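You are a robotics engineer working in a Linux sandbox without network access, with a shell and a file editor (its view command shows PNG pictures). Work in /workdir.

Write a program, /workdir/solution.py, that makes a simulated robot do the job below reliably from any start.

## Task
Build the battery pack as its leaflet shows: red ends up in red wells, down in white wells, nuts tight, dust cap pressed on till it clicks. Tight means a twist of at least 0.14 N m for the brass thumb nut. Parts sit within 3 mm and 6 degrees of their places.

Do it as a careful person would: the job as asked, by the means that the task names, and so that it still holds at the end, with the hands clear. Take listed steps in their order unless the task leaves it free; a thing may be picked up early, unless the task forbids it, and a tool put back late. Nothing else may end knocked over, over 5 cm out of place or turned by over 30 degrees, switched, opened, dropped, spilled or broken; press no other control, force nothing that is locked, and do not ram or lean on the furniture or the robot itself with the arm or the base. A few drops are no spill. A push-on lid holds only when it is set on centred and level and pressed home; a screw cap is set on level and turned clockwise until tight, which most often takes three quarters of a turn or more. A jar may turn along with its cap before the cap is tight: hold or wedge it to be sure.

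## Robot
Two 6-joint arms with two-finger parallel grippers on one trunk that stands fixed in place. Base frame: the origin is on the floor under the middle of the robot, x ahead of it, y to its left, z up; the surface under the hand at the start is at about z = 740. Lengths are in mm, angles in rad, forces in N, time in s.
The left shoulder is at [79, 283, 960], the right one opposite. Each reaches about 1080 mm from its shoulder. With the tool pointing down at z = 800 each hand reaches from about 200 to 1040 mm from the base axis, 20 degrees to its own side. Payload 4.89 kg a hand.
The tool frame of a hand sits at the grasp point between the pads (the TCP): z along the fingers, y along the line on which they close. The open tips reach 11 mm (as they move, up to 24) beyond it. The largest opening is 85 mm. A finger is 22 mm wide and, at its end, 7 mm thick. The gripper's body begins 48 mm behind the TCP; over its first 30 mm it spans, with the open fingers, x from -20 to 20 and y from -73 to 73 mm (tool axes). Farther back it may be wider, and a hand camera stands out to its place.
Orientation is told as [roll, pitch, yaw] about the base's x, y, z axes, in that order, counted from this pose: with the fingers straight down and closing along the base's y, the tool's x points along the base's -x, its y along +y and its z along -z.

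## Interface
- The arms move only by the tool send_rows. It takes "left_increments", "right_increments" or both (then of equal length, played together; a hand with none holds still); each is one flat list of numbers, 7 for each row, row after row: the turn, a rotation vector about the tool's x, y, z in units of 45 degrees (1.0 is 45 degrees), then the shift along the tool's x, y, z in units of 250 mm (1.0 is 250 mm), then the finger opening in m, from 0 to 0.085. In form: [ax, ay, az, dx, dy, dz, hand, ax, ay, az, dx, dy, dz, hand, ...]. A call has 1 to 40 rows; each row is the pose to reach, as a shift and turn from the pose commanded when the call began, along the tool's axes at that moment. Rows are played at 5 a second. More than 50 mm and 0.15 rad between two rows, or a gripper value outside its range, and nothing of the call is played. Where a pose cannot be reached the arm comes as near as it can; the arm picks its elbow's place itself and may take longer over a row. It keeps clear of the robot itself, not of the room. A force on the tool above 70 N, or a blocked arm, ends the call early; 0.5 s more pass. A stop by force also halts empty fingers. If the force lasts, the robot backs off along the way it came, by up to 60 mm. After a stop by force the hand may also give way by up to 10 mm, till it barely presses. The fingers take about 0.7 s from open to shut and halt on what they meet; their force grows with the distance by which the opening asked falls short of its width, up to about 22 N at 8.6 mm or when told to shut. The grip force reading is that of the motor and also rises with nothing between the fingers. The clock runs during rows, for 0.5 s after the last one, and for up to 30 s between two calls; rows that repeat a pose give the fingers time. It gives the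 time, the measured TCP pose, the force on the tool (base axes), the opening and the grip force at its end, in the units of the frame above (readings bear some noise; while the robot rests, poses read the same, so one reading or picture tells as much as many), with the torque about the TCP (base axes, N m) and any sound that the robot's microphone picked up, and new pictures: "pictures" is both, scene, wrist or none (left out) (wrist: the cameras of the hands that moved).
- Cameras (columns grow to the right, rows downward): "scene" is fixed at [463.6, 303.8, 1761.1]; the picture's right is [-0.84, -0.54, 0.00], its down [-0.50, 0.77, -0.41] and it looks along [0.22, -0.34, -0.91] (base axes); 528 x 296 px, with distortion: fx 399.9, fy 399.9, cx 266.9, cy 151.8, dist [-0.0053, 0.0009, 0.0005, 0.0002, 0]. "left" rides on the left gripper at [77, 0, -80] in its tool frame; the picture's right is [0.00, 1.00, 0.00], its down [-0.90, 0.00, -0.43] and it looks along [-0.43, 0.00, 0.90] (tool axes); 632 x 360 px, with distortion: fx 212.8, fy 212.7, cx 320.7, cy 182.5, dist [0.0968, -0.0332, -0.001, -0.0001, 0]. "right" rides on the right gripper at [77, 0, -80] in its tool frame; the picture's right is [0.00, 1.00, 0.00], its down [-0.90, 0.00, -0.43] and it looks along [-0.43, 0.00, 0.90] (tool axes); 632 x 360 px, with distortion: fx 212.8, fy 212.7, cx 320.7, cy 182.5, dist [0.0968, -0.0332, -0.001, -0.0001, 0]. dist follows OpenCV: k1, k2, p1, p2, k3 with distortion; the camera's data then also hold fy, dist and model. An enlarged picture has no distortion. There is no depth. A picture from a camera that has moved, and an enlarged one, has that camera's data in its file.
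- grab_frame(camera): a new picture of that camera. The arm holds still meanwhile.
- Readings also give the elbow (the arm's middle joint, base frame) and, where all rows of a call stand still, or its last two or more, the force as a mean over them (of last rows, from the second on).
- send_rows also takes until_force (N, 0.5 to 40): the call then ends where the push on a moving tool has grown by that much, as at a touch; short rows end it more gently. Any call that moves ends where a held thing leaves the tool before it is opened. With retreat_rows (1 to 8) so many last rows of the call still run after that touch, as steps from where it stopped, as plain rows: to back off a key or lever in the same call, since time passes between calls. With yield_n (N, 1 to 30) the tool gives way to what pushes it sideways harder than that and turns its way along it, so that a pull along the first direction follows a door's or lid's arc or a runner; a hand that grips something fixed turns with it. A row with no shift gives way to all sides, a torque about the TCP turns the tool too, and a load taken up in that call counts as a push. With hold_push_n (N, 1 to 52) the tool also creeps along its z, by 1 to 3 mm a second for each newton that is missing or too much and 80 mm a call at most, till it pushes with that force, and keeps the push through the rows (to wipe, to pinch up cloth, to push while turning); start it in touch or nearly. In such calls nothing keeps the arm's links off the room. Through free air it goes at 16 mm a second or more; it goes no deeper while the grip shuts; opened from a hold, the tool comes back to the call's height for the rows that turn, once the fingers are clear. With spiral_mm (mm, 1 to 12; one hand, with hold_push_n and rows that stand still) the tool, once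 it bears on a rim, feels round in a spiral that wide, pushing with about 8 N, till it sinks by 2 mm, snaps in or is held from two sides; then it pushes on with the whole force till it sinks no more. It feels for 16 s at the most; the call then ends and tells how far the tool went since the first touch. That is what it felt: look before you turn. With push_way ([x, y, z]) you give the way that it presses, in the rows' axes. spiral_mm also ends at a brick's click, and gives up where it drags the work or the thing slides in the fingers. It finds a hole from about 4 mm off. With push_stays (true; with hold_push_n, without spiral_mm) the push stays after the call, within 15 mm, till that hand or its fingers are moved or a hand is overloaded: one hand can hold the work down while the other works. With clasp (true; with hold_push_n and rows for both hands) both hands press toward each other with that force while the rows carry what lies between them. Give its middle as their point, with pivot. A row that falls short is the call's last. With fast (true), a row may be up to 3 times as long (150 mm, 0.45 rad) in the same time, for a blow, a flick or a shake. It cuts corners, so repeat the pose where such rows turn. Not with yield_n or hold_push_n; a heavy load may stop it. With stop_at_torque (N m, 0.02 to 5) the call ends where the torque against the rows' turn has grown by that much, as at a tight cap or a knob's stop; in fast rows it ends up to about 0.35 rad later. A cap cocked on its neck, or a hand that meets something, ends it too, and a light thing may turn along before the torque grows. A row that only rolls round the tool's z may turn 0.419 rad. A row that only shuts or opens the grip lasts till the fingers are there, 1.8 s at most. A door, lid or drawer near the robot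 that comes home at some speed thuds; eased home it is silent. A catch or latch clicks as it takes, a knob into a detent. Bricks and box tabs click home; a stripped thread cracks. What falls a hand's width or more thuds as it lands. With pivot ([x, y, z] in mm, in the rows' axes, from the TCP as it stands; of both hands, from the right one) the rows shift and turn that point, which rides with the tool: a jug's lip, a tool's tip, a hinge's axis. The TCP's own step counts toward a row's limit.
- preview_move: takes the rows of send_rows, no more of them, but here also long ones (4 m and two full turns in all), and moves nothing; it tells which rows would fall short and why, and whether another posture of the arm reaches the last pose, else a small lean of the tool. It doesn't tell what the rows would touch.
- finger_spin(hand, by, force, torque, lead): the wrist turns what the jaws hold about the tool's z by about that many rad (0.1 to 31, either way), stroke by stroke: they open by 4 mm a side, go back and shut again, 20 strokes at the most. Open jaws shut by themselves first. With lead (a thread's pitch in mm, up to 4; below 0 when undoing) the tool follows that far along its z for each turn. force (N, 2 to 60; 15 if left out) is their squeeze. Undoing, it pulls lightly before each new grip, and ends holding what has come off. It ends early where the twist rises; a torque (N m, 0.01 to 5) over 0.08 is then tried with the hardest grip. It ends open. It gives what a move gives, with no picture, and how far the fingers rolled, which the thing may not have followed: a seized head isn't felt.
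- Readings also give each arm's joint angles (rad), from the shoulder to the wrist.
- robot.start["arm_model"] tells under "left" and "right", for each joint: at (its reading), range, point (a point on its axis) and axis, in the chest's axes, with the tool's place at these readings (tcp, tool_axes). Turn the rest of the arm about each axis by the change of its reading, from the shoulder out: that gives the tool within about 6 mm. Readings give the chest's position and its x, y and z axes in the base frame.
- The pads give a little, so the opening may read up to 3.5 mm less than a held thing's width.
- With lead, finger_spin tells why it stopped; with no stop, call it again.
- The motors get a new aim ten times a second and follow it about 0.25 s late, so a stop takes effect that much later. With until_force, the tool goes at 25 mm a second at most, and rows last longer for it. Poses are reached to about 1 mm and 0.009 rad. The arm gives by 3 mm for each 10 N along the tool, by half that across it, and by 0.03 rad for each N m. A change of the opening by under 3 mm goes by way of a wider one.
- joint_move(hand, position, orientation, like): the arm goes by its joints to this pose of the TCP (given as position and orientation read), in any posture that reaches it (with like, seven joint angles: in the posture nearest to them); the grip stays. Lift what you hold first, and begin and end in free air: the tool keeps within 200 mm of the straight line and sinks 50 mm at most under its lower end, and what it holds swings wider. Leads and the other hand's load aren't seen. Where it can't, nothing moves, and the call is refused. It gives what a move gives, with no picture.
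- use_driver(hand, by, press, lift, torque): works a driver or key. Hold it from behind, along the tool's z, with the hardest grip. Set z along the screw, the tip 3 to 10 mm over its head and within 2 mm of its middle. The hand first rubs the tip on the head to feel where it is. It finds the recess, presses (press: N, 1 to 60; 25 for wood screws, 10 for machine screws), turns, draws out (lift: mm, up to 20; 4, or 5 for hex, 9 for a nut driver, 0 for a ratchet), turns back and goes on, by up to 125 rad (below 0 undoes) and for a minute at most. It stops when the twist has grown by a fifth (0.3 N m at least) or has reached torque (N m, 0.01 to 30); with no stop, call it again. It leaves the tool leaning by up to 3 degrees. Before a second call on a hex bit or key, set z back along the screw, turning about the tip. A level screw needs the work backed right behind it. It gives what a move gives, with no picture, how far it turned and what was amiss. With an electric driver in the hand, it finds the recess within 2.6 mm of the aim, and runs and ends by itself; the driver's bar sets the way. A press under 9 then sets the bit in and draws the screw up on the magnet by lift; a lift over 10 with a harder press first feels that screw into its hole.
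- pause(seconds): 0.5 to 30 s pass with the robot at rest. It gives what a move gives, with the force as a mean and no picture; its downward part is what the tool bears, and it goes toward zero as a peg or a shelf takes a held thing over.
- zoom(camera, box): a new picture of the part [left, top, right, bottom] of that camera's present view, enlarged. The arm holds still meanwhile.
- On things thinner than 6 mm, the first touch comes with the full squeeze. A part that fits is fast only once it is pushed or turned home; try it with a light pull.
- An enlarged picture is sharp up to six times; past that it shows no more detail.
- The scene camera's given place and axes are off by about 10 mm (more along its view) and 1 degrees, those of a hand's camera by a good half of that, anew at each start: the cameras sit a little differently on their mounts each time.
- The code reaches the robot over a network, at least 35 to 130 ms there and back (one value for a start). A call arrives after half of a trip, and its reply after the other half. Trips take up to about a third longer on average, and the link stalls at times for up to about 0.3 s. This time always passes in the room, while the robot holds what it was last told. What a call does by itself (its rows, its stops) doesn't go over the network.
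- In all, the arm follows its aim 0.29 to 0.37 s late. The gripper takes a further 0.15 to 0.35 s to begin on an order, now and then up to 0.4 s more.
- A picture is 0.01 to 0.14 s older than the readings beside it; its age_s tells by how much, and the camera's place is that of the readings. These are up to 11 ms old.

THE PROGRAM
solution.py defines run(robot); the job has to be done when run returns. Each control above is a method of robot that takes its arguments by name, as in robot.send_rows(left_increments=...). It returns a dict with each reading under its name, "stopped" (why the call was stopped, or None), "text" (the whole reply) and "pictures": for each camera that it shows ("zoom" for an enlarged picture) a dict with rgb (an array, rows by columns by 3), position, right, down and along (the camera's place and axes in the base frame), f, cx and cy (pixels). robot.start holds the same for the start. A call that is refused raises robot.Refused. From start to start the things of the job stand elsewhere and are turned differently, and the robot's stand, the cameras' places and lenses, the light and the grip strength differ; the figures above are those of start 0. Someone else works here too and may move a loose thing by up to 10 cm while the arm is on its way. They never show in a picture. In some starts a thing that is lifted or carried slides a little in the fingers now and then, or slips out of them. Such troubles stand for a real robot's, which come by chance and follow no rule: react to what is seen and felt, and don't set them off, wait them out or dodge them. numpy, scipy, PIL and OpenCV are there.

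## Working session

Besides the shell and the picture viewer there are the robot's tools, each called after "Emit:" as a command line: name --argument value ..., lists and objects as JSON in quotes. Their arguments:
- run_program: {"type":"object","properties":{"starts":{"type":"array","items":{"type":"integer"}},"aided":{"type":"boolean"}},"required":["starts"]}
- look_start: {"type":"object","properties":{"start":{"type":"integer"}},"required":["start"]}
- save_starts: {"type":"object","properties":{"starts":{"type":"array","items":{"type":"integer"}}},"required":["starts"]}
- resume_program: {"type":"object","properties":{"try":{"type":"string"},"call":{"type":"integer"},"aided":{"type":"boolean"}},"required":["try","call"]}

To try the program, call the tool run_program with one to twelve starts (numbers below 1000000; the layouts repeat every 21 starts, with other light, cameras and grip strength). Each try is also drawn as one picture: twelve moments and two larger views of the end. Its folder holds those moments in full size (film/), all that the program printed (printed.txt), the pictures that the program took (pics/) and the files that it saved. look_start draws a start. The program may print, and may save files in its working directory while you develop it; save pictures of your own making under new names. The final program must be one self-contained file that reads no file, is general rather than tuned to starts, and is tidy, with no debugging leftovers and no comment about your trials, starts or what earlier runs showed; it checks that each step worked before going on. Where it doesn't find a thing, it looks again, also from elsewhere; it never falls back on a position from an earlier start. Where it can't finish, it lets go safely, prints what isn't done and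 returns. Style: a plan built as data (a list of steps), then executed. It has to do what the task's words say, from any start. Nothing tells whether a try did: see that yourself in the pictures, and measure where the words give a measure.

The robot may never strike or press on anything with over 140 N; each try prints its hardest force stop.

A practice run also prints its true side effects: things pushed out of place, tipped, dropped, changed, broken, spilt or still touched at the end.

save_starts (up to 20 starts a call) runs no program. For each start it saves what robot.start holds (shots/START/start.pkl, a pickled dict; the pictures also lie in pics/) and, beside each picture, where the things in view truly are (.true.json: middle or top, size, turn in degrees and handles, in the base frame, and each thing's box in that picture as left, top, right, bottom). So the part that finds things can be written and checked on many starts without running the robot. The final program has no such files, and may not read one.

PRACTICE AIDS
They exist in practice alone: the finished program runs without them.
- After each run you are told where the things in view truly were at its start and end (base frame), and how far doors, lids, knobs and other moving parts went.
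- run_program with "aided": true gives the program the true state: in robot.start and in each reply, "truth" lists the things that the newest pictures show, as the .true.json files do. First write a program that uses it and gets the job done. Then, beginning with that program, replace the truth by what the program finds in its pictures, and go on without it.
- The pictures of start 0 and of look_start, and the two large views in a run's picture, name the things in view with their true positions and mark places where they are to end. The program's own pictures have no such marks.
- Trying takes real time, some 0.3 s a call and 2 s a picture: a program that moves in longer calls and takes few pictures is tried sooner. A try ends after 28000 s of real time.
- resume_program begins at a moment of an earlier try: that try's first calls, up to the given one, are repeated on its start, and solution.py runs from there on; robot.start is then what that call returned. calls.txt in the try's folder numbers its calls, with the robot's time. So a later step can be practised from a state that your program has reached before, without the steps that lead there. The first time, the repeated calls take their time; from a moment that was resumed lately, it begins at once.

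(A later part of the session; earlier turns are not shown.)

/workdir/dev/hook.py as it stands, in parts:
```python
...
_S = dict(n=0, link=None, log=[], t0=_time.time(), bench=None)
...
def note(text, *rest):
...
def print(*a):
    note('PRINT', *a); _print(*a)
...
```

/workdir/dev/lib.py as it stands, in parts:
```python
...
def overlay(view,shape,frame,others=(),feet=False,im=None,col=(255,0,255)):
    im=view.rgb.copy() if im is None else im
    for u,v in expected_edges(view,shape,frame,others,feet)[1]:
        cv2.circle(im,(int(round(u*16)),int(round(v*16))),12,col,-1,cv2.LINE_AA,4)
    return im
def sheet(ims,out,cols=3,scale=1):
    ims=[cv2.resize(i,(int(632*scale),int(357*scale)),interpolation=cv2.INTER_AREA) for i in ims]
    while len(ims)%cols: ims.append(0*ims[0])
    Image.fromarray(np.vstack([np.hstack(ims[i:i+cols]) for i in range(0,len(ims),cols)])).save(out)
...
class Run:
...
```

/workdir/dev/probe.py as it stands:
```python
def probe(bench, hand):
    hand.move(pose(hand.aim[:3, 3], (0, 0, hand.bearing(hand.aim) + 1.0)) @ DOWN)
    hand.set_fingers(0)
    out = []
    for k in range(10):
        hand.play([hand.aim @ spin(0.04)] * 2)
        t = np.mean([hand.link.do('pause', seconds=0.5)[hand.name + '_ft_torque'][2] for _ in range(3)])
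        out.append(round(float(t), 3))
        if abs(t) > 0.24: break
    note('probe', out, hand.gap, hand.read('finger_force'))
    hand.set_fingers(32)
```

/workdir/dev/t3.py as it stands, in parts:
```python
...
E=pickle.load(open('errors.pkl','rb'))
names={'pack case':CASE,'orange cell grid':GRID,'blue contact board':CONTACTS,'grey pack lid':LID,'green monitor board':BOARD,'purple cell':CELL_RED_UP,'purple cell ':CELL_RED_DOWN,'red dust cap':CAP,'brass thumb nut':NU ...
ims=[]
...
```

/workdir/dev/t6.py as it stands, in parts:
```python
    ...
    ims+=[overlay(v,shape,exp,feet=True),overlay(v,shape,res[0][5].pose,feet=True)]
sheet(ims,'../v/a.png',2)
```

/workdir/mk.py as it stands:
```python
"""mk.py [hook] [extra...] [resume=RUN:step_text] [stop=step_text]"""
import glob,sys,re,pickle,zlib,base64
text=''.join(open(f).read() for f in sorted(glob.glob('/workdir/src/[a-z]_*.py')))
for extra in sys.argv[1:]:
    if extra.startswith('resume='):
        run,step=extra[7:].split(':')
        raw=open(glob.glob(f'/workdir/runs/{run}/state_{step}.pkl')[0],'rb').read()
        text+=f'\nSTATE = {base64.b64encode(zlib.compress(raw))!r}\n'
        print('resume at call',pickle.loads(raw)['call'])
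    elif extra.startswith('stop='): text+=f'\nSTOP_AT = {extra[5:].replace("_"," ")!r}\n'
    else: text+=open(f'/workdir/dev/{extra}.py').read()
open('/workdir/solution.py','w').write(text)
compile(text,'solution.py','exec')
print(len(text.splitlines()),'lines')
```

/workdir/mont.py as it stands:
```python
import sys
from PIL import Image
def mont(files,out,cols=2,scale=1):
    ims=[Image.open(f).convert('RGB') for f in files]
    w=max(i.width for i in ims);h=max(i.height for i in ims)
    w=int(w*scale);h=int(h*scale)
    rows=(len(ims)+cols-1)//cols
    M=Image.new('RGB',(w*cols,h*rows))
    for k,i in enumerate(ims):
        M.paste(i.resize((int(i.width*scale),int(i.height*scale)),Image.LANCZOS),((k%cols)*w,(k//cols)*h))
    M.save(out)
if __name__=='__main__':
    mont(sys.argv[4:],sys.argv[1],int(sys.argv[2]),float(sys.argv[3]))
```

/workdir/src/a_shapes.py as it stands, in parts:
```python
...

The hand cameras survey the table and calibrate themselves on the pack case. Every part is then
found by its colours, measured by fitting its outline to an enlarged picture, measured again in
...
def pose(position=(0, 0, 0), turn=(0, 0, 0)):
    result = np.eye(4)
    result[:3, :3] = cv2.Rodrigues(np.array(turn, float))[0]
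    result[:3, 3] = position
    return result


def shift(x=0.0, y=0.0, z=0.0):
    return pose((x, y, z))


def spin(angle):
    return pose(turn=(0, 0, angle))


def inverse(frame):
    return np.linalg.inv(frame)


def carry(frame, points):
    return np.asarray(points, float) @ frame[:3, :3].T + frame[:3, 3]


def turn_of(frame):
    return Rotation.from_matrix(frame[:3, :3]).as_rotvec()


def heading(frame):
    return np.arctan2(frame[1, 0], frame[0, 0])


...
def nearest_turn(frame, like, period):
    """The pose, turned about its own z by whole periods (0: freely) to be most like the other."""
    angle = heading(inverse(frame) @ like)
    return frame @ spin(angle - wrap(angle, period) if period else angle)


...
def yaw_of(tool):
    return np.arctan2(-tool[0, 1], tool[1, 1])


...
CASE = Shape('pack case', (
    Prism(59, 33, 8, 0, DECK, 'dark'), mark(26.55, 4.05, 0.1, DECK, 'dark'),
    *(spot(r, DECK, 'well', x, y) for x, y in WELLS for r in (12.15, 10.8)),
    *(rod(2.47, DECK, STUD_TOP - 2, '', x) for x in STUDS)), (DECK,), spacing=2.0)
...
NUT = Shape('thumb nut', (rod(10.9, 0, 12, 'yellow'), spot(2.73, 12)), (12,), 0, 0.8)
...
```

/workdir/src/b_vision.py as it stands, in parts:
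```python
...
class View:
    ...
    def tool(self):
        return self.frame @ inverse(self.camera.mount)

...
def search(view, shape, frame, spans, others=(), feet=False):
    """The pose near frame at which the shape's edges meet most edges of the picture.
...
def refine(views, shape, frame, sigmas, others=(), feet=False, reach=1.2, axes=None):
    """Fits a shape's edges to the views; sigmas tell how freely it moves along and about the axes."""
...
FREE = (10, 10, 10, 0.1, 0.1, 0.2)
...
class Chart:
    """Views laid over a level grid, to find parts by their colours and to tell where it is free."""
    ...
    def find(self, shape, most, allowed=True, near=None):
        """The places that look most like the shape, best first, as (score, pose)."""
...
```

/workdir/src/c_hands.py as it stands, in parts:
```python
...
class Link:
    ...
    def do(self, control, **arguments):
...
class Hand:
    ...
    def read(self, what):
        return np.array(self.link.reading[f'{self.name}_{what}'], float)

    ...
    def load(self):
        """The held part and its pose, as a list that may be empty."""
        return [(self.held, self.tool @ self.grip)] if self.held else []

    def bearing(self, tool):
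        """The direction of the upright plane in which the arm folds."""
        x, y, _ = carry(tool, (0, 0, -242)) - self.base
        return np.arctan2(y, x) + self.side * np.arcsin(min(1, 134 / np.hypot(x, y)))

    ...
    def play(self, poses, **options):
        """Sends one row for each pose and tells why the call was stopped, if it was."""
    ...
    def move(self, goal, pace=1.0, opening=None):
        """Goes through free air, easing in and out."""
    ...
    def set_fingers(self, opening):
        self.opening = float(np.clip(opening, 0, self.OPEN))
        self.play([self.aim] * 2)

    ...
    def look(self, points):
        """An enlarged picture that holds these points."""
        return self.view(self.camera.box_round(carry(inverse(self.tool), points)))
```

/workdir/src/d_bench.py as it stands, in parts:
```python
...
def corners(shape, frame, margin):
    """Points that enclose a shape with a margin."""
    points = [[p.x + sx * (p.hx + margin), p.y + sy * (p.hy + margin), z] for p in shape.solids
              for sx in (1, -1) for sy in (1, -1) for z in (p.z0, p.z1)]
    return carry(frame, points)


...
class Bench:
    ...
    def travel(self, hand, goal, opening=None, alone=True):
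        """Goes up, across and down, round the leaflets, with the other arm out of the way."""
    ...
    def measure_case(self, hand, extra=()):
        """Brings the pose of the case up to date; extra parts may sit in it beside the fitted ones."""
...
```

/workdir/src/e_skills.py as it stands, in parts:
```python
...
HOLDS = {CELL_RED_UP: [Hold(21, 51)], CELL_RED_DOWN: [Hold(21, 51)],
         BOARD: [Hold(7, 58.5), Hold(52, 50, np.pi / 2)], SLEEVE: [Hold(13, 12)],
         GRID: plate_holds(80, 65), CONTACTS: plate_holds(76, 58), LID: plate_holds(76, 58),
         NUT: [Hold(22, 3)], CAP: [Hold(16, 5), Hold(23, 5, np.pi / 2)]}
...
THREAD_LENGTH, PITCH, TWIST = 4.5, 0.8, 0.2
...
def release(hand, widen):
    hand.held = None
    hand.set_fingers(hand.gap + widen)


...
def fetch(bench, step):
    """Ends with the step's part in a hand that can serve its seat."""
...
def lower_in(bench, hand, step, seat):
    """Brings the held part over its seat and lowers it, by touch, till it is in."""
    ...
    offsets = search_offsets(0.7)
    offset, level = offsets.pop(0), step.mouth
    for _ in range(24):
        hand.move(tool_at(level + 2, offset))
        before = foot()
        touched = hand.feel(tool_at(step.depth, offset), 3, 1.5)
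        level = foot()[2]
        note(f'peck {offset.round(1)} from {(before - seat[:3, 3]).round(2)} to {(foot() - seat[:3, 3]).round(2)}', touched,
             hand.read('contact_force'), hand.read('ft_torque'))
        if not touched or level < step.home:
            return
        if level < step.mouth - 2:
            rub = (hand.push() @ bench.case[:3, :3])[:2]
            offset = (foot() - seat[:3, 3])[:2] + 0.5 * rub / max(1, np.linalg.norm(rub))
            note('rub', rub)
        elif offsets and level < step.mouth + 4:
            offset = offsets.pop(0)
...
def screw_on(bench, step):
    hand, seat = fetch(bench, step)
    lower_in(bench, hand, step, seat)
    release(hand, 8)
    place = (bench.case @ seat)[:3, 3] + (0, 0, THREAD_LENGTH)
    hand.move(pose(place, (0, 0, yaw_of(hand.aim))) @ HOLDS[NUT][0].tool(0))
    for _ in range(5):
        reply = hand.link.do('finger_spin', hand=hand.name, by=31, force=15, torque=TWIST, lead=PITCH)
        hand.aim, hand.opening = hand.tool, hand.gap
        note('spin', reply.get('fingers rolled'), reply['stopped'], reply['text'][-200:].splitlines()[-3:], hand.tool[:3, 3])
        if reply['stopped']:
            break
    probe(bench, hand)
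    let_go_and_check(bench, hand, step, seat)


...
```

```bash
cd /workdir && cat > dev/nut2.py <<'E'

def tell(bench, hand, text):
    hand.look(corners(CASE, bench.case, 8))
    T = hand.link.reading['truth']; T = T['things'] if isinstance(T, dict) else T
    note(text, [(t['name'][-4:], *map(int, t['centre']), int(t['yaw']), t['tilt']) for t in T if t['name'] in ('brass thumb nut', 'pack case', 'grey pack lid') and t['centre'][2] > 760])
def sp(bench, hand, **k):
    r = hand.link.do('finger_spin', hand=hand.name, lead=PITCH, **k)
    hand.aim, hand.opening = hand.tool, hand.gap
    tell(bench, hand, f"spin {k} -> {r['fingers rolled']} {r.get('strokes')} z {hand.tool[2,3]:.1f} gap {hand.gap}")
    return r
def over(bench, hand, seat, up):
    place = (bench.case @ seat)[:3, 3] + (0, 0, up)
    goal = pose(place, (0, 0, hand.bearing(hand.aim))) @ HOLDS[NUT][0].tool(0)
    bench.travel(hand, shift(z=30) @ goal, 34)
    bench.measure_case(hand)
    place = (bench.case @ seat)[:3, 3] + (0, 0, up)
    hand.move(pose(place, (0, 0, hand.bearing(hand.aim))) @ HOLDS[NUT][0].tool(0))
def twist(bench, hand, by, limit):
    hand.set_fingers(0)
    n = 8
    y0 = yaw_of(hand.tool)
    stopped = hand.play([hand.aim @ spin(by * (k + 1) / n) for k in range(n)], stop_at_torque=limit)
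    t = [hand.read('ft_torque')[2]] + [hand.link.do('pause', seconds=0.5)[hand.name + '_ft_torque'][2] for _ in range(3)]
    hand.set_fingers(32)
    tell(bench, hand, f'twist {by} {limit} turned {yaw_of(hand.tool) - y0:.3f} {t}')
def screw_on(bench, step):
    hand, seat = fetch(bench, step)
    lower_in(bench, hand, step, seat)
    release(hand, 8)
    place = (bench.case @ seat)[:3, 3] + (0, 0, THREAD_LENGTH)
    hand.move(pose(place, (0, 0, yaw_of(hand.aim))) @ HOLDS[NUT][0].tool(0))
    tell(bench, hand, 'placed')
    left = 31
    while left > 0.3:
        r = sp(bench, hand, by=left, force=15)
        left -= r['fingers rolled']
        if r['stopped']: break
    if step.text.endswith('1'):
        hand.move(shift(z=25) @ hand.aim, pace=0.4)
        bench.fitted.append((NUT, seat))
        _S['seat1'] = seat
        return
    for k in range(12):
        if sp(bench, hand, by=1.0, force=15, torque=0.05)['stopped']: break
    over(bench, hand, _S['seat1'], 0.5)
    for k in range(12):
        if sp(bench, hand, by=1.0, force=15, torque=0.05)['stopped']: break
    twist(bench, hand, 0.5, 0.1)
    twist(bench, hand, 0.5, 0.15)
    sp(bench, hand, by=6, force=15, torque=0.2)
    over(bench, hand, seat, 0)
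    twist(bench, hand, 0.5, 0.1)
    sp(bench, hand, by=6, force=15, torque=0.2)
    twist(bench, hand, 0.3, 0.15)
    twist(bench, hand, -0.3, 0.1)
    over(bench, hand, _S['seat1'], 0)
    twist(bench, hand, 0.3, 0.15)
    sp(bench, hand, by=6, force=40, torque=0.25)
    twist(bench, hand, 0.3, 0.15)
    twist(bench, hand, -0.3, 0.1)
    hand.move(shift(z=45) @ hand.aim, pace=0.4)
    bench.fitted.append((NUT, seat))
_mp = make_plan
def make_plan(reds):
    return [replace(s, skill=screw_on) if s.shape is NUT else s for s in _mp(reds)]
E
python3 mk.py hook nut2 resume=011_start4:thumb_nut_1 stop=dust_cap
```

```text
resume at call 407
1683 lines
```

Emit:
resume_program --try "011_start4" --call 407 --aided true

```text
start 4: the program ran to its end; ended at 1331 s after 162 calls; force stops 0; side effects: none; picture: runs/012_start4/film.png
truly, at the start (base frame, mm): pack case middle [718.0, 31.0, 793.0], turned 1.0 degrees; purple cell middle [707.0, 112.0, 775.0], turned -105.0 degrees; purple cell middle [534.0, 288.0, 780.0], turned -23.0 degrees; purple cell middle [604.0, -20.0, 775.0], turned -120.0 degrees; purple cell middle [569.0, 353.0, 780.0], turned 77.0 degrees; purple cell middle [729.0, 225.0, 775.0], turned 43.0 degrees; purple cell middle [765.0, 128.0, 775.0], turned 86.0 degrees; green monitor board middle [745.0, 375.0, 777.0], turned -91.0 degrees; white sleeve middle [504.0, 121.0, 756.0], turned 96.0 degrees; white sleeve middle [692.0, -41.0, 756.0], turned 114.0 degrees; orange cell grid middle [477.0, -153.0, 744.0], turned -142.0 degrees; blue contact board middle [716.0, -146.0, 744.0], turned -122.0 degrees; grey pack lid middle [855.0, -215.0, 748.0], turned -137.0 degrees; brass thumb nut middle [634.0, 173.0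, 746.0], turned 105.0 degrees; brass thumb nut middle [512.0, -60.0, 746.0], turned 89.0 degrees; red dust cap middle [637.0, -268.0, 747.0], turned 171.0 degrees
truly, at the end (base frame, mm): pack case middle [720.0, 21.0, 793.0], turned -12.0 degrees; purple cell middle [495.0, 78.0, 751.0], turned 29.0 degrees; purple cell middle [716.0, 3.0, 780.0], turned -36.0 degrees; purple cell middle [741.0, -2.0, 780.0], turned -160.0 degrees; purple cell middle [699.0, 43.0, 780.0], turned -22.0 degrees; purple cell middle [724.0, 38.0, 780.0], turned 29.0 degrees; purple cell middle [692.0, 8.0, 780.0], turned 89.0 degrees; green monitor board middle [745.0, 375.0, 777.0], turned -91.0 degrees; white sleeve middle [673.0, 31.0, 776.0], turned 92.0 degrees; white sleeve middle [692.0, -41.0, 756.0], turned 114.0 degrees; orange cell grid middle [478.0, -154.0, 744.0], turned -142.0 degrees; blue contact board middle [716.0, -146.0, 744.0], turned -122.0 degrees; grey pack lid middle [855.0, -215.0, 748.0], turned -137.0 degrees; brass thumb nut middle [673.0, 31.0, 837.0], turned 64.0 degrees; brass thumb nut middle [767.0, 11.0, 837.0], turned 50.0 degrees; red dust cap middle [637.0, -268.0, 747.0], turned 171.0 degrees
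```

```bash
cd /workdir && cut -c1-260 runs/012_start4/log.txt
```

```text
   0.0 c407 == thumb nut 1
   0.0 c407 grasp left thumb nut at [632. 172.] cost 0.1 yaw -0.26 lean 0 w 22
 705.1 c410 #1 v0 part 0.90 [0.87] sup 0.87/134 at [633.97 172.71 740.  ] d [ 1.97  0.71 -0.  ] [ 0.    0.   -0.22]
 709.0 c413 #2 v1 near 0.79 [-0.07 -0.04] sup 0.95/134 at [633.77 172.54 740.  ] d [-0.2  -0.17  0.  ] [0.  0.  2.4]
 713.7 c416 gap 22.1 [-0.06  0.   27.1 ] [-0.09  0.04 27.  ]
 721.0 c421 #3 v2 grip sup 0.68/126 at [670.95  28.6  860.78] d [ 0.17 -0.09  0.  ] [ 0.  0. -0.]
 721.0 c422 #4 v3 case sup 0.76/190 at [718.46  32.16 740.  ] d [-0.05 -1.48  0.  ] [0.   0.   1.41]
 728.0 c426 peck [0. 0.] from [-0.07  0.3  18.2 ] to [0.58 0.33 4.4 ] True [-0.1 -0.2  0.1] [ 0.05 -0.05  0.  ]
 730.6 c429 placed [('case', 718, 33, 793, 3, 0), (' nut', 670, 30, 842, 77, 0)]
 796.2 c431 spin {'by': 31, 'force': 15} -> 17.977 7 z 860.9 gap 32.7 [('case', 718, 33, 793, 3, 0), (' nut', 670, 31, 839, 128, 0)]
 855.5 c433 spin {'by': 13.023, 'force': 15} -> 13.02 6 z 860.1 gap 32.7 [('case', 717, 33, 793, 3, 0), (' nut', 669, 30, 838, 102, 0)]
 857.3 c434 == thumb nut 2
 857.3 c434 grasp right thumb nut at [512. -60.] cost 0.1 yaw 0.52 lean 0 w 22
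 870.2 c440 #5 v7 part 0.91 [0.87] sup 0.87/134 at [511.53 -59.72 740.  ] d [-0.47  0.28 -0.  ] [ 0.   -0.    2.07]
 873.5 c443 #6 v8 near 0.74 [-0.05 -0.02] sup 0.98/134 at [511.38 -59.99 740.  ] d [-0.14 -0.28  0.  ] [-0.    0.    1.35]
 878.4 c446 gap 22.1 [ 0.42  0.   27.31] [ 0.46 -1.99 27.61]
 886.3 c451 #7 v9 grip sup 0.65/127 at [766.03  35.68 860.88] d [-0.02  0.13 -0.  ] [-0.  0. -0.]
 886.3 c452 #8 v10 case sup 0.64/59 at [716.72  32.6  740.  ] d [ 1.72 -0.51  0.  ] [ 0.   -0.    0.45]
 893.6 c456 peck [0. 0.] from [ 0.62 -1.37 17.89] to [ 0.42 -1.33  4.99] True [0.  0.7 0.4] [-0.11 -0.03 -0.03]
 896.4 c459 placed [('case', 717, 33, 793, 4, 0), (' nut', 669, 30, 838, 103, 0), (' nut', 765, 37, 842, 62, 0)]
 961.9 c461 spin {'by': 31, 'force': 15} -> 17.977 7 z 860.7 gap 33.0 [('case', 718, 33, 793, 2, 0), (' nut', 670, 31, 838, 101, 0), (' nut', 766, 34, 839, 112, 0)]
1023.1 c463 spin {'by': 13.023, 'force': 15} -> 13.02 6 z 859.4 gap 33.0 [('case', 719, 33, 793, 2, 0), (' nut', 671, 32, 838, 101, 0), (' nut', 767, 35, 838, 87, 0)]
1030.5 c465 spin {'by': 1.0, 'force': 15, 'torque': 0.05} -> 0.995 1 z 859.1 gap 32.5 [('case', 719, 33, 793, 2, 0), (' nut', 671, 32, 838, 101, 0), (' nut', 767, 35, 837, 30, 0)]
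1037.9 c467 spin {'by': 1.0, 'force': 15, 'torque': 0.05} -> 0.995 1 z 859.2 gap 32.8 [('case', 719, 34, 793, 2, 0), (' nut', 671, 32, 838, 101, 0), (' nut', 767, 36, 837, -27, 0)]
1052.6 c469 spin {'by': 1.0, 'force': 15, 'torque': 0.05} -> 0.995 2 z 859.4 gap 32.6 [('case', 720, 33, 793, 3, 0), (' nut', 672, 30, 838, 102, 0), (' nut', 768, 36, 837, -85, 0)]
1067.2 c471 spin {'by': 1.0, 'force': 15, 'torque': 0.05} -> 0.995 2 z 859.6 gap 33.1 [('case', 720, 33, 793, 3, 0), (' nut', 672, 30, 838, 102, 0), (' nut', 768, 36, 837, -142, 0)]
1082.2 c473 spin {'by': 1.0, 'force': 15, 'torque': 0.05} -> 0.995 2 z 859.3 gap 33.1 [('case', 720, 33, 793, 3, 0), (' nut', 672, 30, 838, 102, 0), (' nut', 768, 36, 837, 162, 0)]
1097.1 c475 spin {'by': 1.0, 'force': 15, 'torque': 0.05} -> 0.995 2 z 859.4 gap 33.1 [('case', 720, 33, 793, 3, 0), (' nut', 672, 30, 838, 102, 0), (' nut', 768, 36, 837, 104, 0)]
1109.9 c476 STOP the twist at the wrist rose to the torque asked for
1109.9 c477 spin {'by': 1.0, 'force': 15, 'torque': 0.05} -> 0.157 2 z 859.4 gap 33.1 [('case', 720, 33, 793, 3, 0), (' nut', 672, 30, 838, 102, 0), (' nut', 768, 36, 837, 84, 0)]
1118.4 c481 #9 v21 case sup 0.92/141 at [719.14  33.05 740.  ] d [-2.43 -0.33  0.  ] [-0.    0.    0.19]
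1127.5 c484 spin {'by': 1.0, 'force': 15, 'torque': 0.05} -> 0.995 1 z 859.1 gap 32.4 [('case', 720, 33, 793, 3, 0), (' nut', 672, 30, 838, 44, 0), (' nut', 768, 35, 837, 84, 0)]
1134.6 c486 spin {'by': 1.0, 'force': 15, 'torque': 0.05} -> 0.995 1 z 859.0 gap 32.4 [('case', 720, 33, 793, 3, 0), (' nut', 672, 30, 837, -13, 0), (' nut', 768, 35, 837, 84, 0)]
1149.0 c488 spin {'by': 1.0, 'force': 15, 'torque': 0.05} -> 0.995 2 z 858.9 gap 32.4 [('case', 720, 33, 793, 3, 0), (' nut', 672, 30, 837, -71, 0), (' nut', 768, 35, 837, 84, 0)]
1163.9 c490 spin {'by': 1.0, 'force': 15, 'torque': 0.05} -> 0.995 2 z 858.9 gap 32.4 [('case', 720, 33, 793, 3, 0), (' nut', 672, 30, 837, -128, 0), (' nut', 768, 35, 837, 84, 0)]
1178.8 c492 spin {'by': 1.0, 'force': 15, 'torque': 0.05} -> 0.995 2 z 858.8 gap 32.7 [('case', 720, 33, 793, 3, 0), (' nut', 672, 30, 837, 175, 0), (' nut', 767, 36, 837, 84, 0)]
1194.1 c494 spin {'by': 1.0, 'force': 15, 'torque': 0.05} -> 0.995 2 z 858.9 gap 32.7 [('case', 720, 33, 793, 3, 0), (' nut', 672, 30, 837, 119, 0), (' nut', 767, 36, 837, 84, 0)]
1207.1 c495 STOP the twist at the wrist rose to the torque asked for
1207.1 c496 spin {'by': 1.0, 'force': 15, 'torque': 0.05} -> 0.157 2 z 859.0 gap 32.7 [('case', 720, 33, 793, 3, 0), (' nut', 672, 30, 837, 100, 0), (' nut', 768, 36, 837, 84, 0)]
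1210.0 c498 STOP stopped in row 3 (right hand): the torque grew by the amount asked; the commanded pose is now the measured one
1214.6 c503 twist 0.5 0.1 turned -0.090 [np.float64(-0.12), -0.1, -0.06, -0.07] [('case', 720, 33, 793, 3, 0), (' nut', 672, 30, 837, 94, 0), (' nut', 768, 36, 837, 84, 0)]
1217.6 c505 STOP stopped in row 3 (right hand): the torque grew by the amount asked; the commanded pose is now the measured one
1222.2 c510 twist 0.5 0.15 turned -0.108 [np.float64(-0.16), -0.16, -0.11, -0.12] [('case', 720, 33, 793, 3, 0), (' nut', 672, 30, 837, 88, 0), (' nut', 768, 36, 837, 84, 0)]
1243.5 c511 STOP the twist at the wrist rose to the torque asked for
1243.5 c512 spin {'by': 6, 'force': 15, 'torque': 0.2} -> 0.017 2 z 859.2 gap 33.4 [('case', 720, 31, 793, 1, 0), (' nut', 672, 30, 837, 78, 0), (' nut', 768, 32, 837, 81, 0)]
1249.2 c516 #10 v32 case sup 0.65/72 at [719.57  31.2  740.  ] d [-0.34  1.87 -0.  ] [-0.   -0.   -1.99]
1254.4 c519 STOP stopped in row 3 (right hand): the torque grew by the amount asked; the commanded pose is now the measured one
1259.0 c524 twist 0.5 0.1 turned -0.105 [np.float64(-0.15), -0.1, -0.07, -0.08] [('case', 720, 31, 793, 1, 0), (' nut', 672, 30, 837, 78, 0), (' nut', 768, 32, 837, 75, 0)]
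1272.2 c525 STOP the twist at the wrist rose to the torque asked for
1272.2 c526 spin {'by': 6, 'force': 15, 'torque': 0.2} -> 0.279 2 z 858.8 gap 32.8 [('case', 720, 31, 793, 1, 0), (' nut', 672, 30, 837, 78, 0), (' nut', 768, 32, 837, 63, 0)]
1274.9 c528 STOP stopped in row 2 (right hand): the torque grew by the amount asked; the commanded pose is now the measured one
1279.5 c533 twist 0.3 0.15 turned -0.008 [np.float64(-0.19), -0.16, -0.1, -0.13] [('case', 720, 31, 793, 1, 0), (' nut', 672, 30, 837, 78, 0), (' nut', 768, 32, 837, 63, 0)]
1282.1 c535 STOP stopped in row 2 (right hand): the torque grew by the amount asked; the commanded pose is now the measured one
1286.8 c540 twist -0.3 0.1 turned 0.007 [np.float64(0.19), 0.18, 0.13, 0.11] [('case', 720, 31, 793, 1, 0), (' nut', 672, 30, 837, 78, 0), (' nut', 768, 32, 837, 63, 0)]
1291.7 c544 #11 v37 case sup 0.92/119 at [719.69  31.07 740.  ] d [-0.12  0.13 -0.  ] [-0.    0.    0.06]
1296.0 c547 STOP stopped in row 3 (right hand): the torque grew by the amount asked; the commanded pose is now the measured one
1300.6 c552 twist 0.3 0.15 turned -0.007 [np.float64(-0.17), -0.21, -0.17, -0.12] [('case', 720, 31, 793, 1, 0), (' nut', 672, 30, 837, 77, 0), (' nut', 768, 32, 837, 63, 0)]
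1314.8 c553 STOP the twist at the wrist rose to the torque asked for
1314.8 c554 spin {'by': 6, 'force': 40, 'torque': 0.25} -> 0.017 2 z 857.3 gap 32.9 [('case', 720, 21, 793, -12, 0), (' nut', 673, 31, 837, 64, 0), (' nut', 767, 11, 837, 51, 0)]
1317.5 c556 STOP stopped in row 2 (right hand): the torque grew by the amount asked; the commanded pose is now the measured one
1322.1 c561 twist 0.3 0.15 turned -0.010 [np.float64(-0.22), -0.17, -0.15, -0.12] [('case', 720, 21, 793, -12, 0), (' nut', 673, 31, 837, 63, 0), (' nut', 767, 11, 837, 51, 0)]
1324.5 c563 STOP stopped in row 2 (right hand): the torque grew by the amount asked; the commanded pose is now the measured one
1329.2 c568 twist -0.3 0.1 turned 0.008 [np.float64(0.2), 0.14, 0.14, 0.11] [('case', 720, 21, 793, -12, 0), (' nut', 673, 31, 837, 64, 0), (' nut', 767, 11, 837, 50, 0)]
1331.1 c569 == dust cap
1331.1 c569 real 1281 cpu 8
```

```bash
cd /workdir
python3 mont.py v/a.png 2 1 runs/011_start3/o080.jpg runs/011_start3/o081.jpg runs/011_start3/o074.jpg runs/011_start3/o073.jpg
```

```text
(no output)
```

View /workdir/v/a.png

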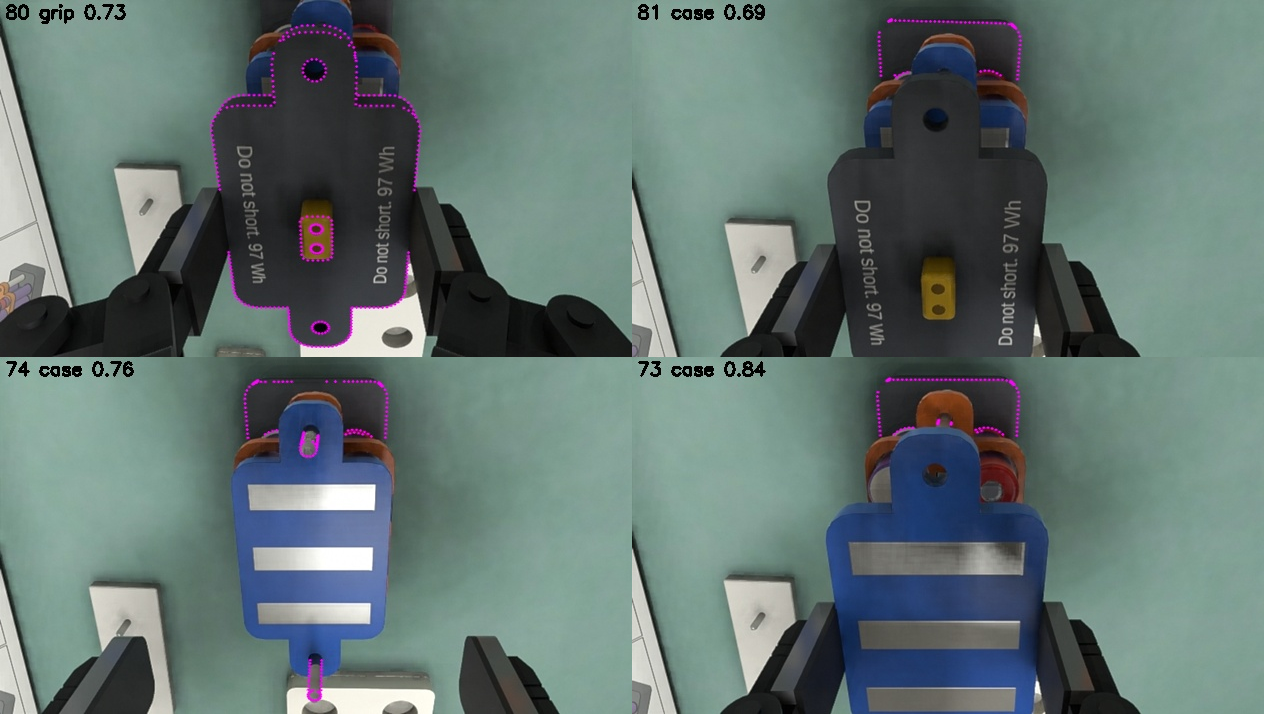

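```bash
cd /workdir/dev && cat > s1.py <<'E'
from lib import *
import re
np.set_printoptions(precision=1,suppress=True,linewidth=200)
KEY={'cell':'purple cell','monitor board':'green monitor board','sleeve':'white sleeve','cell grid':'orange cell grid','contact board':'blue contact board','lid':'grey pack lid','thumb nut':'brass thumb nut','dust cap':'red dust cap'}
G=globals()
def near(T,name,p):
    T=T['things'] if isinstance(T,dict) else T
    T=[t for t in T if t['name']==KEY[name]]
    return min(T,key=lambda t:np.linalg.norm(np.array(t['centre'])-p)) if T else None
if __name__=='__main__':
  for d in sorted(glob.glob('/workdir/runs/'+sys.argv[1]+'_start*')):
    L=pickle.load(open(d+'/views.pkl','rb'))
    out=[];sup=[]
    for line in open(d+'/log.txt'):
        m=re.search(r'#(\d+) v(\d+) grip sup ([\d.]+)/\d+ at \[.*?\] d \[(.*?)\]',line)
        if not m: continue
        e=L[int(m[2])];sh=G[e['held']];p=carry(e['tool']@e['grip'],(0,0,sh.height/2))
        t=near(e['truth'],sh.name,p)
        if t is None: continue
        err=carry(inverse(e['tool']),t['centre'])-carry(inverse(e['tool']),p)
        tl=min(t['tilt'],180-t['tilt']) if p[2]<1000 else t['tilt']-90
        sup.append(float(m[3]))
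        if np.abs(err).max()>1.6 or abs(tl)>1 or float(m[3])<0.5: out.append(f"   #{m[1]} v{m[2]} {e['held']} err {err} tilt {tl} sup {m[3]} d {m[4]}")
    print(d[-10:],len(sup),np.percentile(sup,[10,50]) if sup else '');print('\n'.join(out))
E
python3 s1.py 011; grep -h DROP ../runs/009*/log.txt ../runs/010*/log.txt | cut -c1-150
```

```text
011_start0 18 [0.6 0.8]
   #41 v58 BOARD err [ 2.2 -0.3 -4.8] tilt 1 sup 0.55 d 0.42 0.1  0.  
011_start1 14 [0.6 0.7]
   #41 v58 BOARD err [ 1.8 -0.  -5.8] tilt 0 sup 0.57 d -1.08 -0.04  0.  
   #53 v70 SLEEVE err [-1.6 -0.1 -0.6] tilt 0 sup 0.43 d  0.48  0.27 -0.  
011_start2 15 [0.6 0.8]
   #41 v58 BOARD err [ 2.  -0.1 -4.5] tilt 0 sup 0.79 d  0.18  0.21 -0.  
011_start3 20 [0.6 0.7]
   #34 v51 CELL_RED_UP err [-2.6  0.5  4.8] tilt 0 sup 0.49 d -0.59  0.22 -0.  
   #35 v52 CELL_RED_DOWN err [-2.6 -0.4 -4.7] tilt 0 sup 0.45 d  0.17 -0.1  -0.  
   #38 v55 CELL_RED_DOWN err [-2.5 -0.7  5.3] tilt 1 sup 0.59 d -0.44  0.18  0.  
011_start4 15 [0.6 0.7]
   #73 v90 LID err [0.1 0.  0.2] tilt 0 sup 0.46 d -0.25 -0.04 -0.  
011_start5 15 [0.7 0.8]
   #41 v58 BOARD err [ 1.8 -0.4 -4.6] tilt 0 sup 0.91 d  0.05 -0.38 -0.  
011_start6 16 [0.6 0.7]

011_start7 15 [0.7 0.8]

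011_start8 15 [0.7 0.8]
   #45 v62 BOARD err [ 2.5  0.4 -5.5] tilt 0 sup 0.68 d -0.37 -0.28 -0.  
011_start9 0 

 290.7 c160 DROP cell [652.08 -37.03 860.09] 0.0 stopped in row 13 (right hand): the held thing left the tool; the commanded pose is now the measured 
```

```bash
cd /workdir && grep -B8 -A3 "816.5.*STOP" runs/011_start1/log.txt | cut -c1-170; grep -B5 "1026.7.*STOP" runs/011_start1/log.txt | cut -c1-170; python3 mont.py v/a.png 3 0.7 runs/011_start3/o032.jpg runs/011_start3/o033.jpg runs/011_start3/o036.jpg runs/011_start3/o037.jpg runs/011_start1/o039.jpg runs/011_start1/o040.jpg runs/011_start1/o043.jpg runs/011_start1/o044.jpg runs/011_start1/o053.jpg
```

```text
 766.4 c461 rub [-0.23 -0.27]
 769.2 c463 peck [-0.6  0.5] from [-1.28  0.59 17.5 ] to [-0.81  0.26 16.  ] True [ 0.6 -0.3  1.6] [ 0.03 -0.04 -0.01]
 770.3 c464 rub [0.27 0.03]
 770.3 c464 PRINT cell grid: the cell grid does not go in
 787.6 c470 grasp left cell grid at [541. 123.] cost 0.8 yaw 0.52 lean 0 w 65
 800.9 c476 #64 v81 part 0.83 [0.95] sup 0.95/478 at [540.61 122.7  740.  ] d [-0.49 -0.07 -0.  ] [-0.   0.  -0.4]
 804.7 c479 #65 v82 near 0.94 [ 0.01 -0.05] sup 0.94/478 at [540.62 122.57 740.  ] d [-0.05 -0.11 -0.  ] [ 0.    0.   -0.01]
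 810.0 c482 gap 64.7 [-0.32  0.   20.5 ] [-0.59 -0.09 20.7 ]
 816.5 c485 STOP stopped in row 12 (left hand): the held thing left the tool; the commanded pose is now the measured one
 816.5 c485 DROP cell grid [781.81 -15.34 871.6 ] 16.0 stopped in row 12 (left hand): the held thing left the tool; the commanded pose is now the measured one
 816.5 c485 PRINT cell grid: the cell grid slipped out of the fingers
 861.6 c517 survey [('cell gr', 774, 54), ('contact', 624, -18), ('lid', 820, -146), ('dust ca', 824, -328), ('thumb n', 624, -316), ('thumb n', 776, -390)]
1013.8 c615 peck [-0.9  0.4] from [-0.63  0.57 17.5 ] to [-0.44  0.47 14.5 ] True [ 0.9 -1.   0.6] [ 0.   -0.02 -0.02]
1014.9 c616 rub [ 0.31 -0.8 ]
1017.6 c618 peck [-0.7  0.2] from [-1.32  0.19 16.91] to [-0.92  0.46 15.01] True [-0.7  0.3  0.5] [ 0.   -0.05  0.  ]
1018.7 c619 rub [0.33 0.21]
1018.7 c619 PRINT cell grid: the cell grid does not go in
1026.7 c621 STOP stopped in row 13 (left hand): the held thing left the tool; the commanded pose is now the measured one
```

View /workdir/v/a.png

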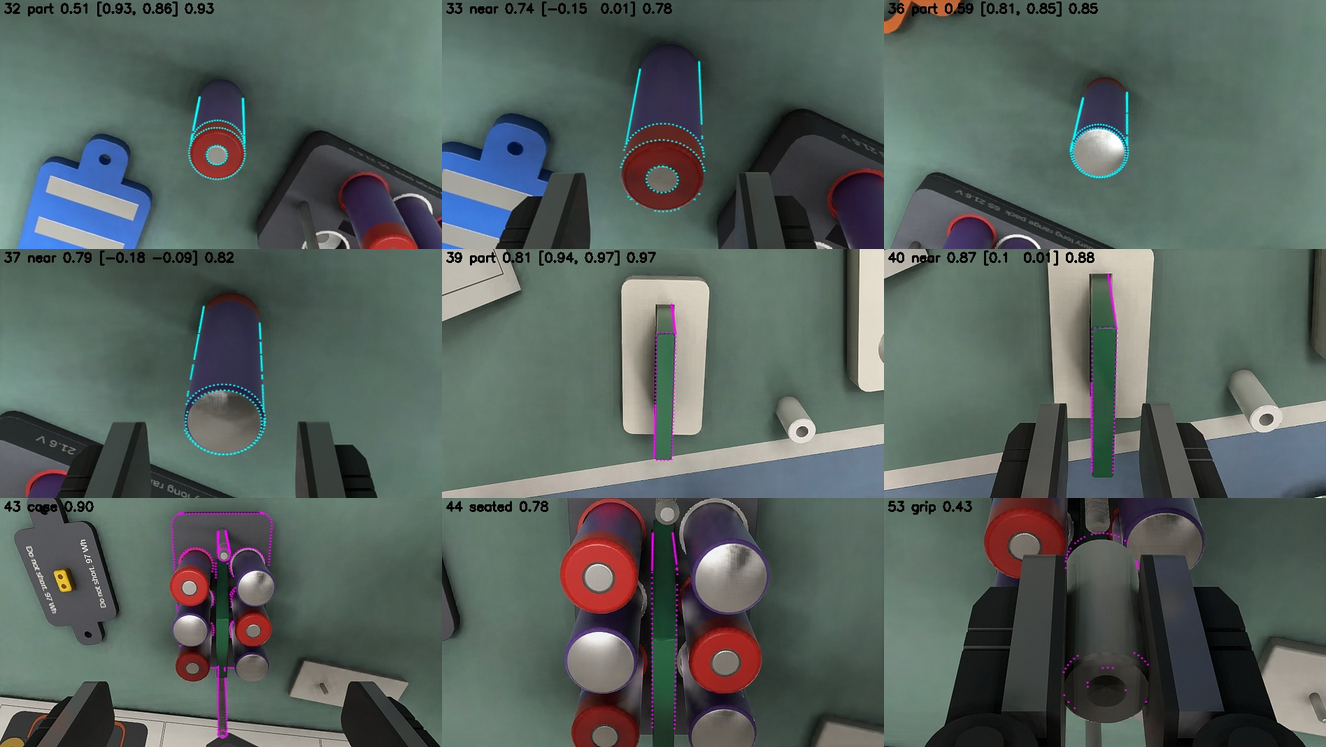

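```bash
cd /workdir && grep -E "slipped|left the tool|thud" runs/00[789]*/log.txt runs/010*/log.txt runs/009*/printed.txt | cut -c1-150; cat runs/011_start1/printed.txt | tail -5 | cut -c1-300; grep -c peck runs/011_start*/log.txt; python3 - <<'E'
import glob,re,collections
S=collections.defaultdict(list)
for f in sorted(glob.glob('runs/011_start*/log.txt')):
    step=None
    for l in open(f):
        if ' == ' in l: step=l.split('== ')[1].strip().rstrip('123456').strip(); S[step].append(0)
        if ' peck ' in l: S[step][-1]+=1
for k,v in S.items(): print(k,v)
E
```

```text
runs/008_start0/log.txt: 147.0 c75 STOP stopped in row 5 (left hand): the held thing left the tool; the commanded pose is now the measured one
runs/008_start0/log.txt: 147.0 c75 PRINT cell 1: the left hand was stopped: stopped in row 5 (left hand): the held thing left the tool; the commanded 
runs/008_start4/log.txt: 324.8 c199 STOP stopped in row 11 (left hand): the held thing left the tool; the commanded pose is now the measured one
runs/008_start4/log.txt: 324.8 c199 SOUND heard thud
runs/008_start4/log.txt: 324.8 c199 PRINT cell 6: the left hand was stopped: stopped in row 11 (left hand): the held thing left the tool; the commande
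runs/009_start0/log.txt: 290.7 c160 STOP stopped in row 13 (right hand): the held thing left the tool; the commanded pose is now the measured one
runs/009_start0/log.txt: 290.7 c160 SOUND heard thud
runs/009_start0/log.txt: 290.7 c160 DROP cell [652.08 -37.03 860.09] 0.0 stopped in row 13 (right hand): the held thing left the tool; the commanded p
runs/009_start0/log.txt: 290.7 c160 PRINT cell 4: the cell slipped out of the fingers
runs/009_start0/printed.txt:cell 4: the cell slipped out of the fingers
cell grid: the cell grid does not go in
cell grid: the cell grid slipped out of the fingers
cell grid: the cell grid does not go in
cell grid: the cell grid slipped out of the fingers
cell grid: the cell grid does not go in
runs/011_start0/log.txt:120
runs/011_start1/log.txt:100
runs/011_start2/log.txt:134
runs/011_start3/log.txt:86
runs/011_start4/log.txt:17
runs/011_start5/log.txt:146
runs/011_start6/log.txt:16
runs/011_start7/log.txt:20
runs/011_start8/log.txt:133
runs/011_start9/log.txt:0
cell [1, 1, 6, 1, 4, 4, 6, 1, 2, 11, 2, 1, 1, 3, 1, 1, 1, 1, 1, 1, 1, 1, 1, 3, 1, 1, 1, 1, 1, 1, 1, 1, 2, 1, 8, 1, 1, 1, 1, 1, 1, 2, 1, 2, 1, 1, 3, 1, 2, 1, 2, 1, 1, 2]
monitor board [1, 1, 1, 4, 1, 1, 1, 2, 1]
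sleeve [1, 1, 3, 1, 4, 1, 4, 2, 1, 2, 9, 2, 1, 1, 1, 2, 1, 2]
cell grid [1, 72, 120, 3, 1, 120, 1, 2, 120]
contact board [1, 3, 1, 1, 1]
lid [1, 48, 2, 1, 1]
thumb nut [97, 4, 2, 2, 1, 1, 1, 1, 1]
dust cap [8, 1]
```

```bash
cd /workdir/dev && cat > c1.py <<'E'
from lib import *
np.set_printoptions(precision=2,suppress=True,linewidth=200)
R=Run('011_start9')
V=[R[i] for i in range(14,18)]
cam=V[0].camera;cam.error=np.eye(4)
guess=pose((530.9,-42.39,740),(0,0,np.radians(67.27)))
ims=[]
for v in V:
    g=nearest_turn(Chart([v],guess[:2,3],110).find(CASE,1)[0][1],guess,np.pi)
    g2=search(v,CASE,g,{0:(7.5,1.5),1:(7.5,1.5),2:(16,4),5:(0.12,0.03)})
    f=refine([v],CASE,refine([v],CASE,g2,FREE,reach=2.0).pose,FREE)
    print(g[:3,3],np.degrees(heading(g)),g2[:3,3],f.pose[:3,3],np.degrees(turn_of(f.pose)),f.support)
    ims.append(overlay(v,CASE,f.pose))
sheet(ims,'../v/a.png',2)
E
python3 c1.py
```

```text
[532.9  -38.39 740.  ] 68.08518848519175 [529.9  -38.39 748.  ] [530.47 -38.93 746.65] [-0.23  0.04 67.5 ] 0.9070034443168772
[534.9  -44.39 740.  ] 68.08518848519175 [534.9  -42.89 744.  ] [534.15 -42.37 746.06] [-0.1   0.18 67.38] 0.8321759259259259
[530.9  -38.39 740.  ] 68.08518848519175 [529.4  -39.89 740.  ] [530.1  -40.06 742.76] [-0.39  0.09 67.89] 0.6318874560375146
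[526.9  -40.39 740.  ] 68.08518848519175 [526.9  -43.39 748.  ] [526.73 -42.57 746.58] [ 0.25 -0.09 67.5 ] 0.8540229885057471
```

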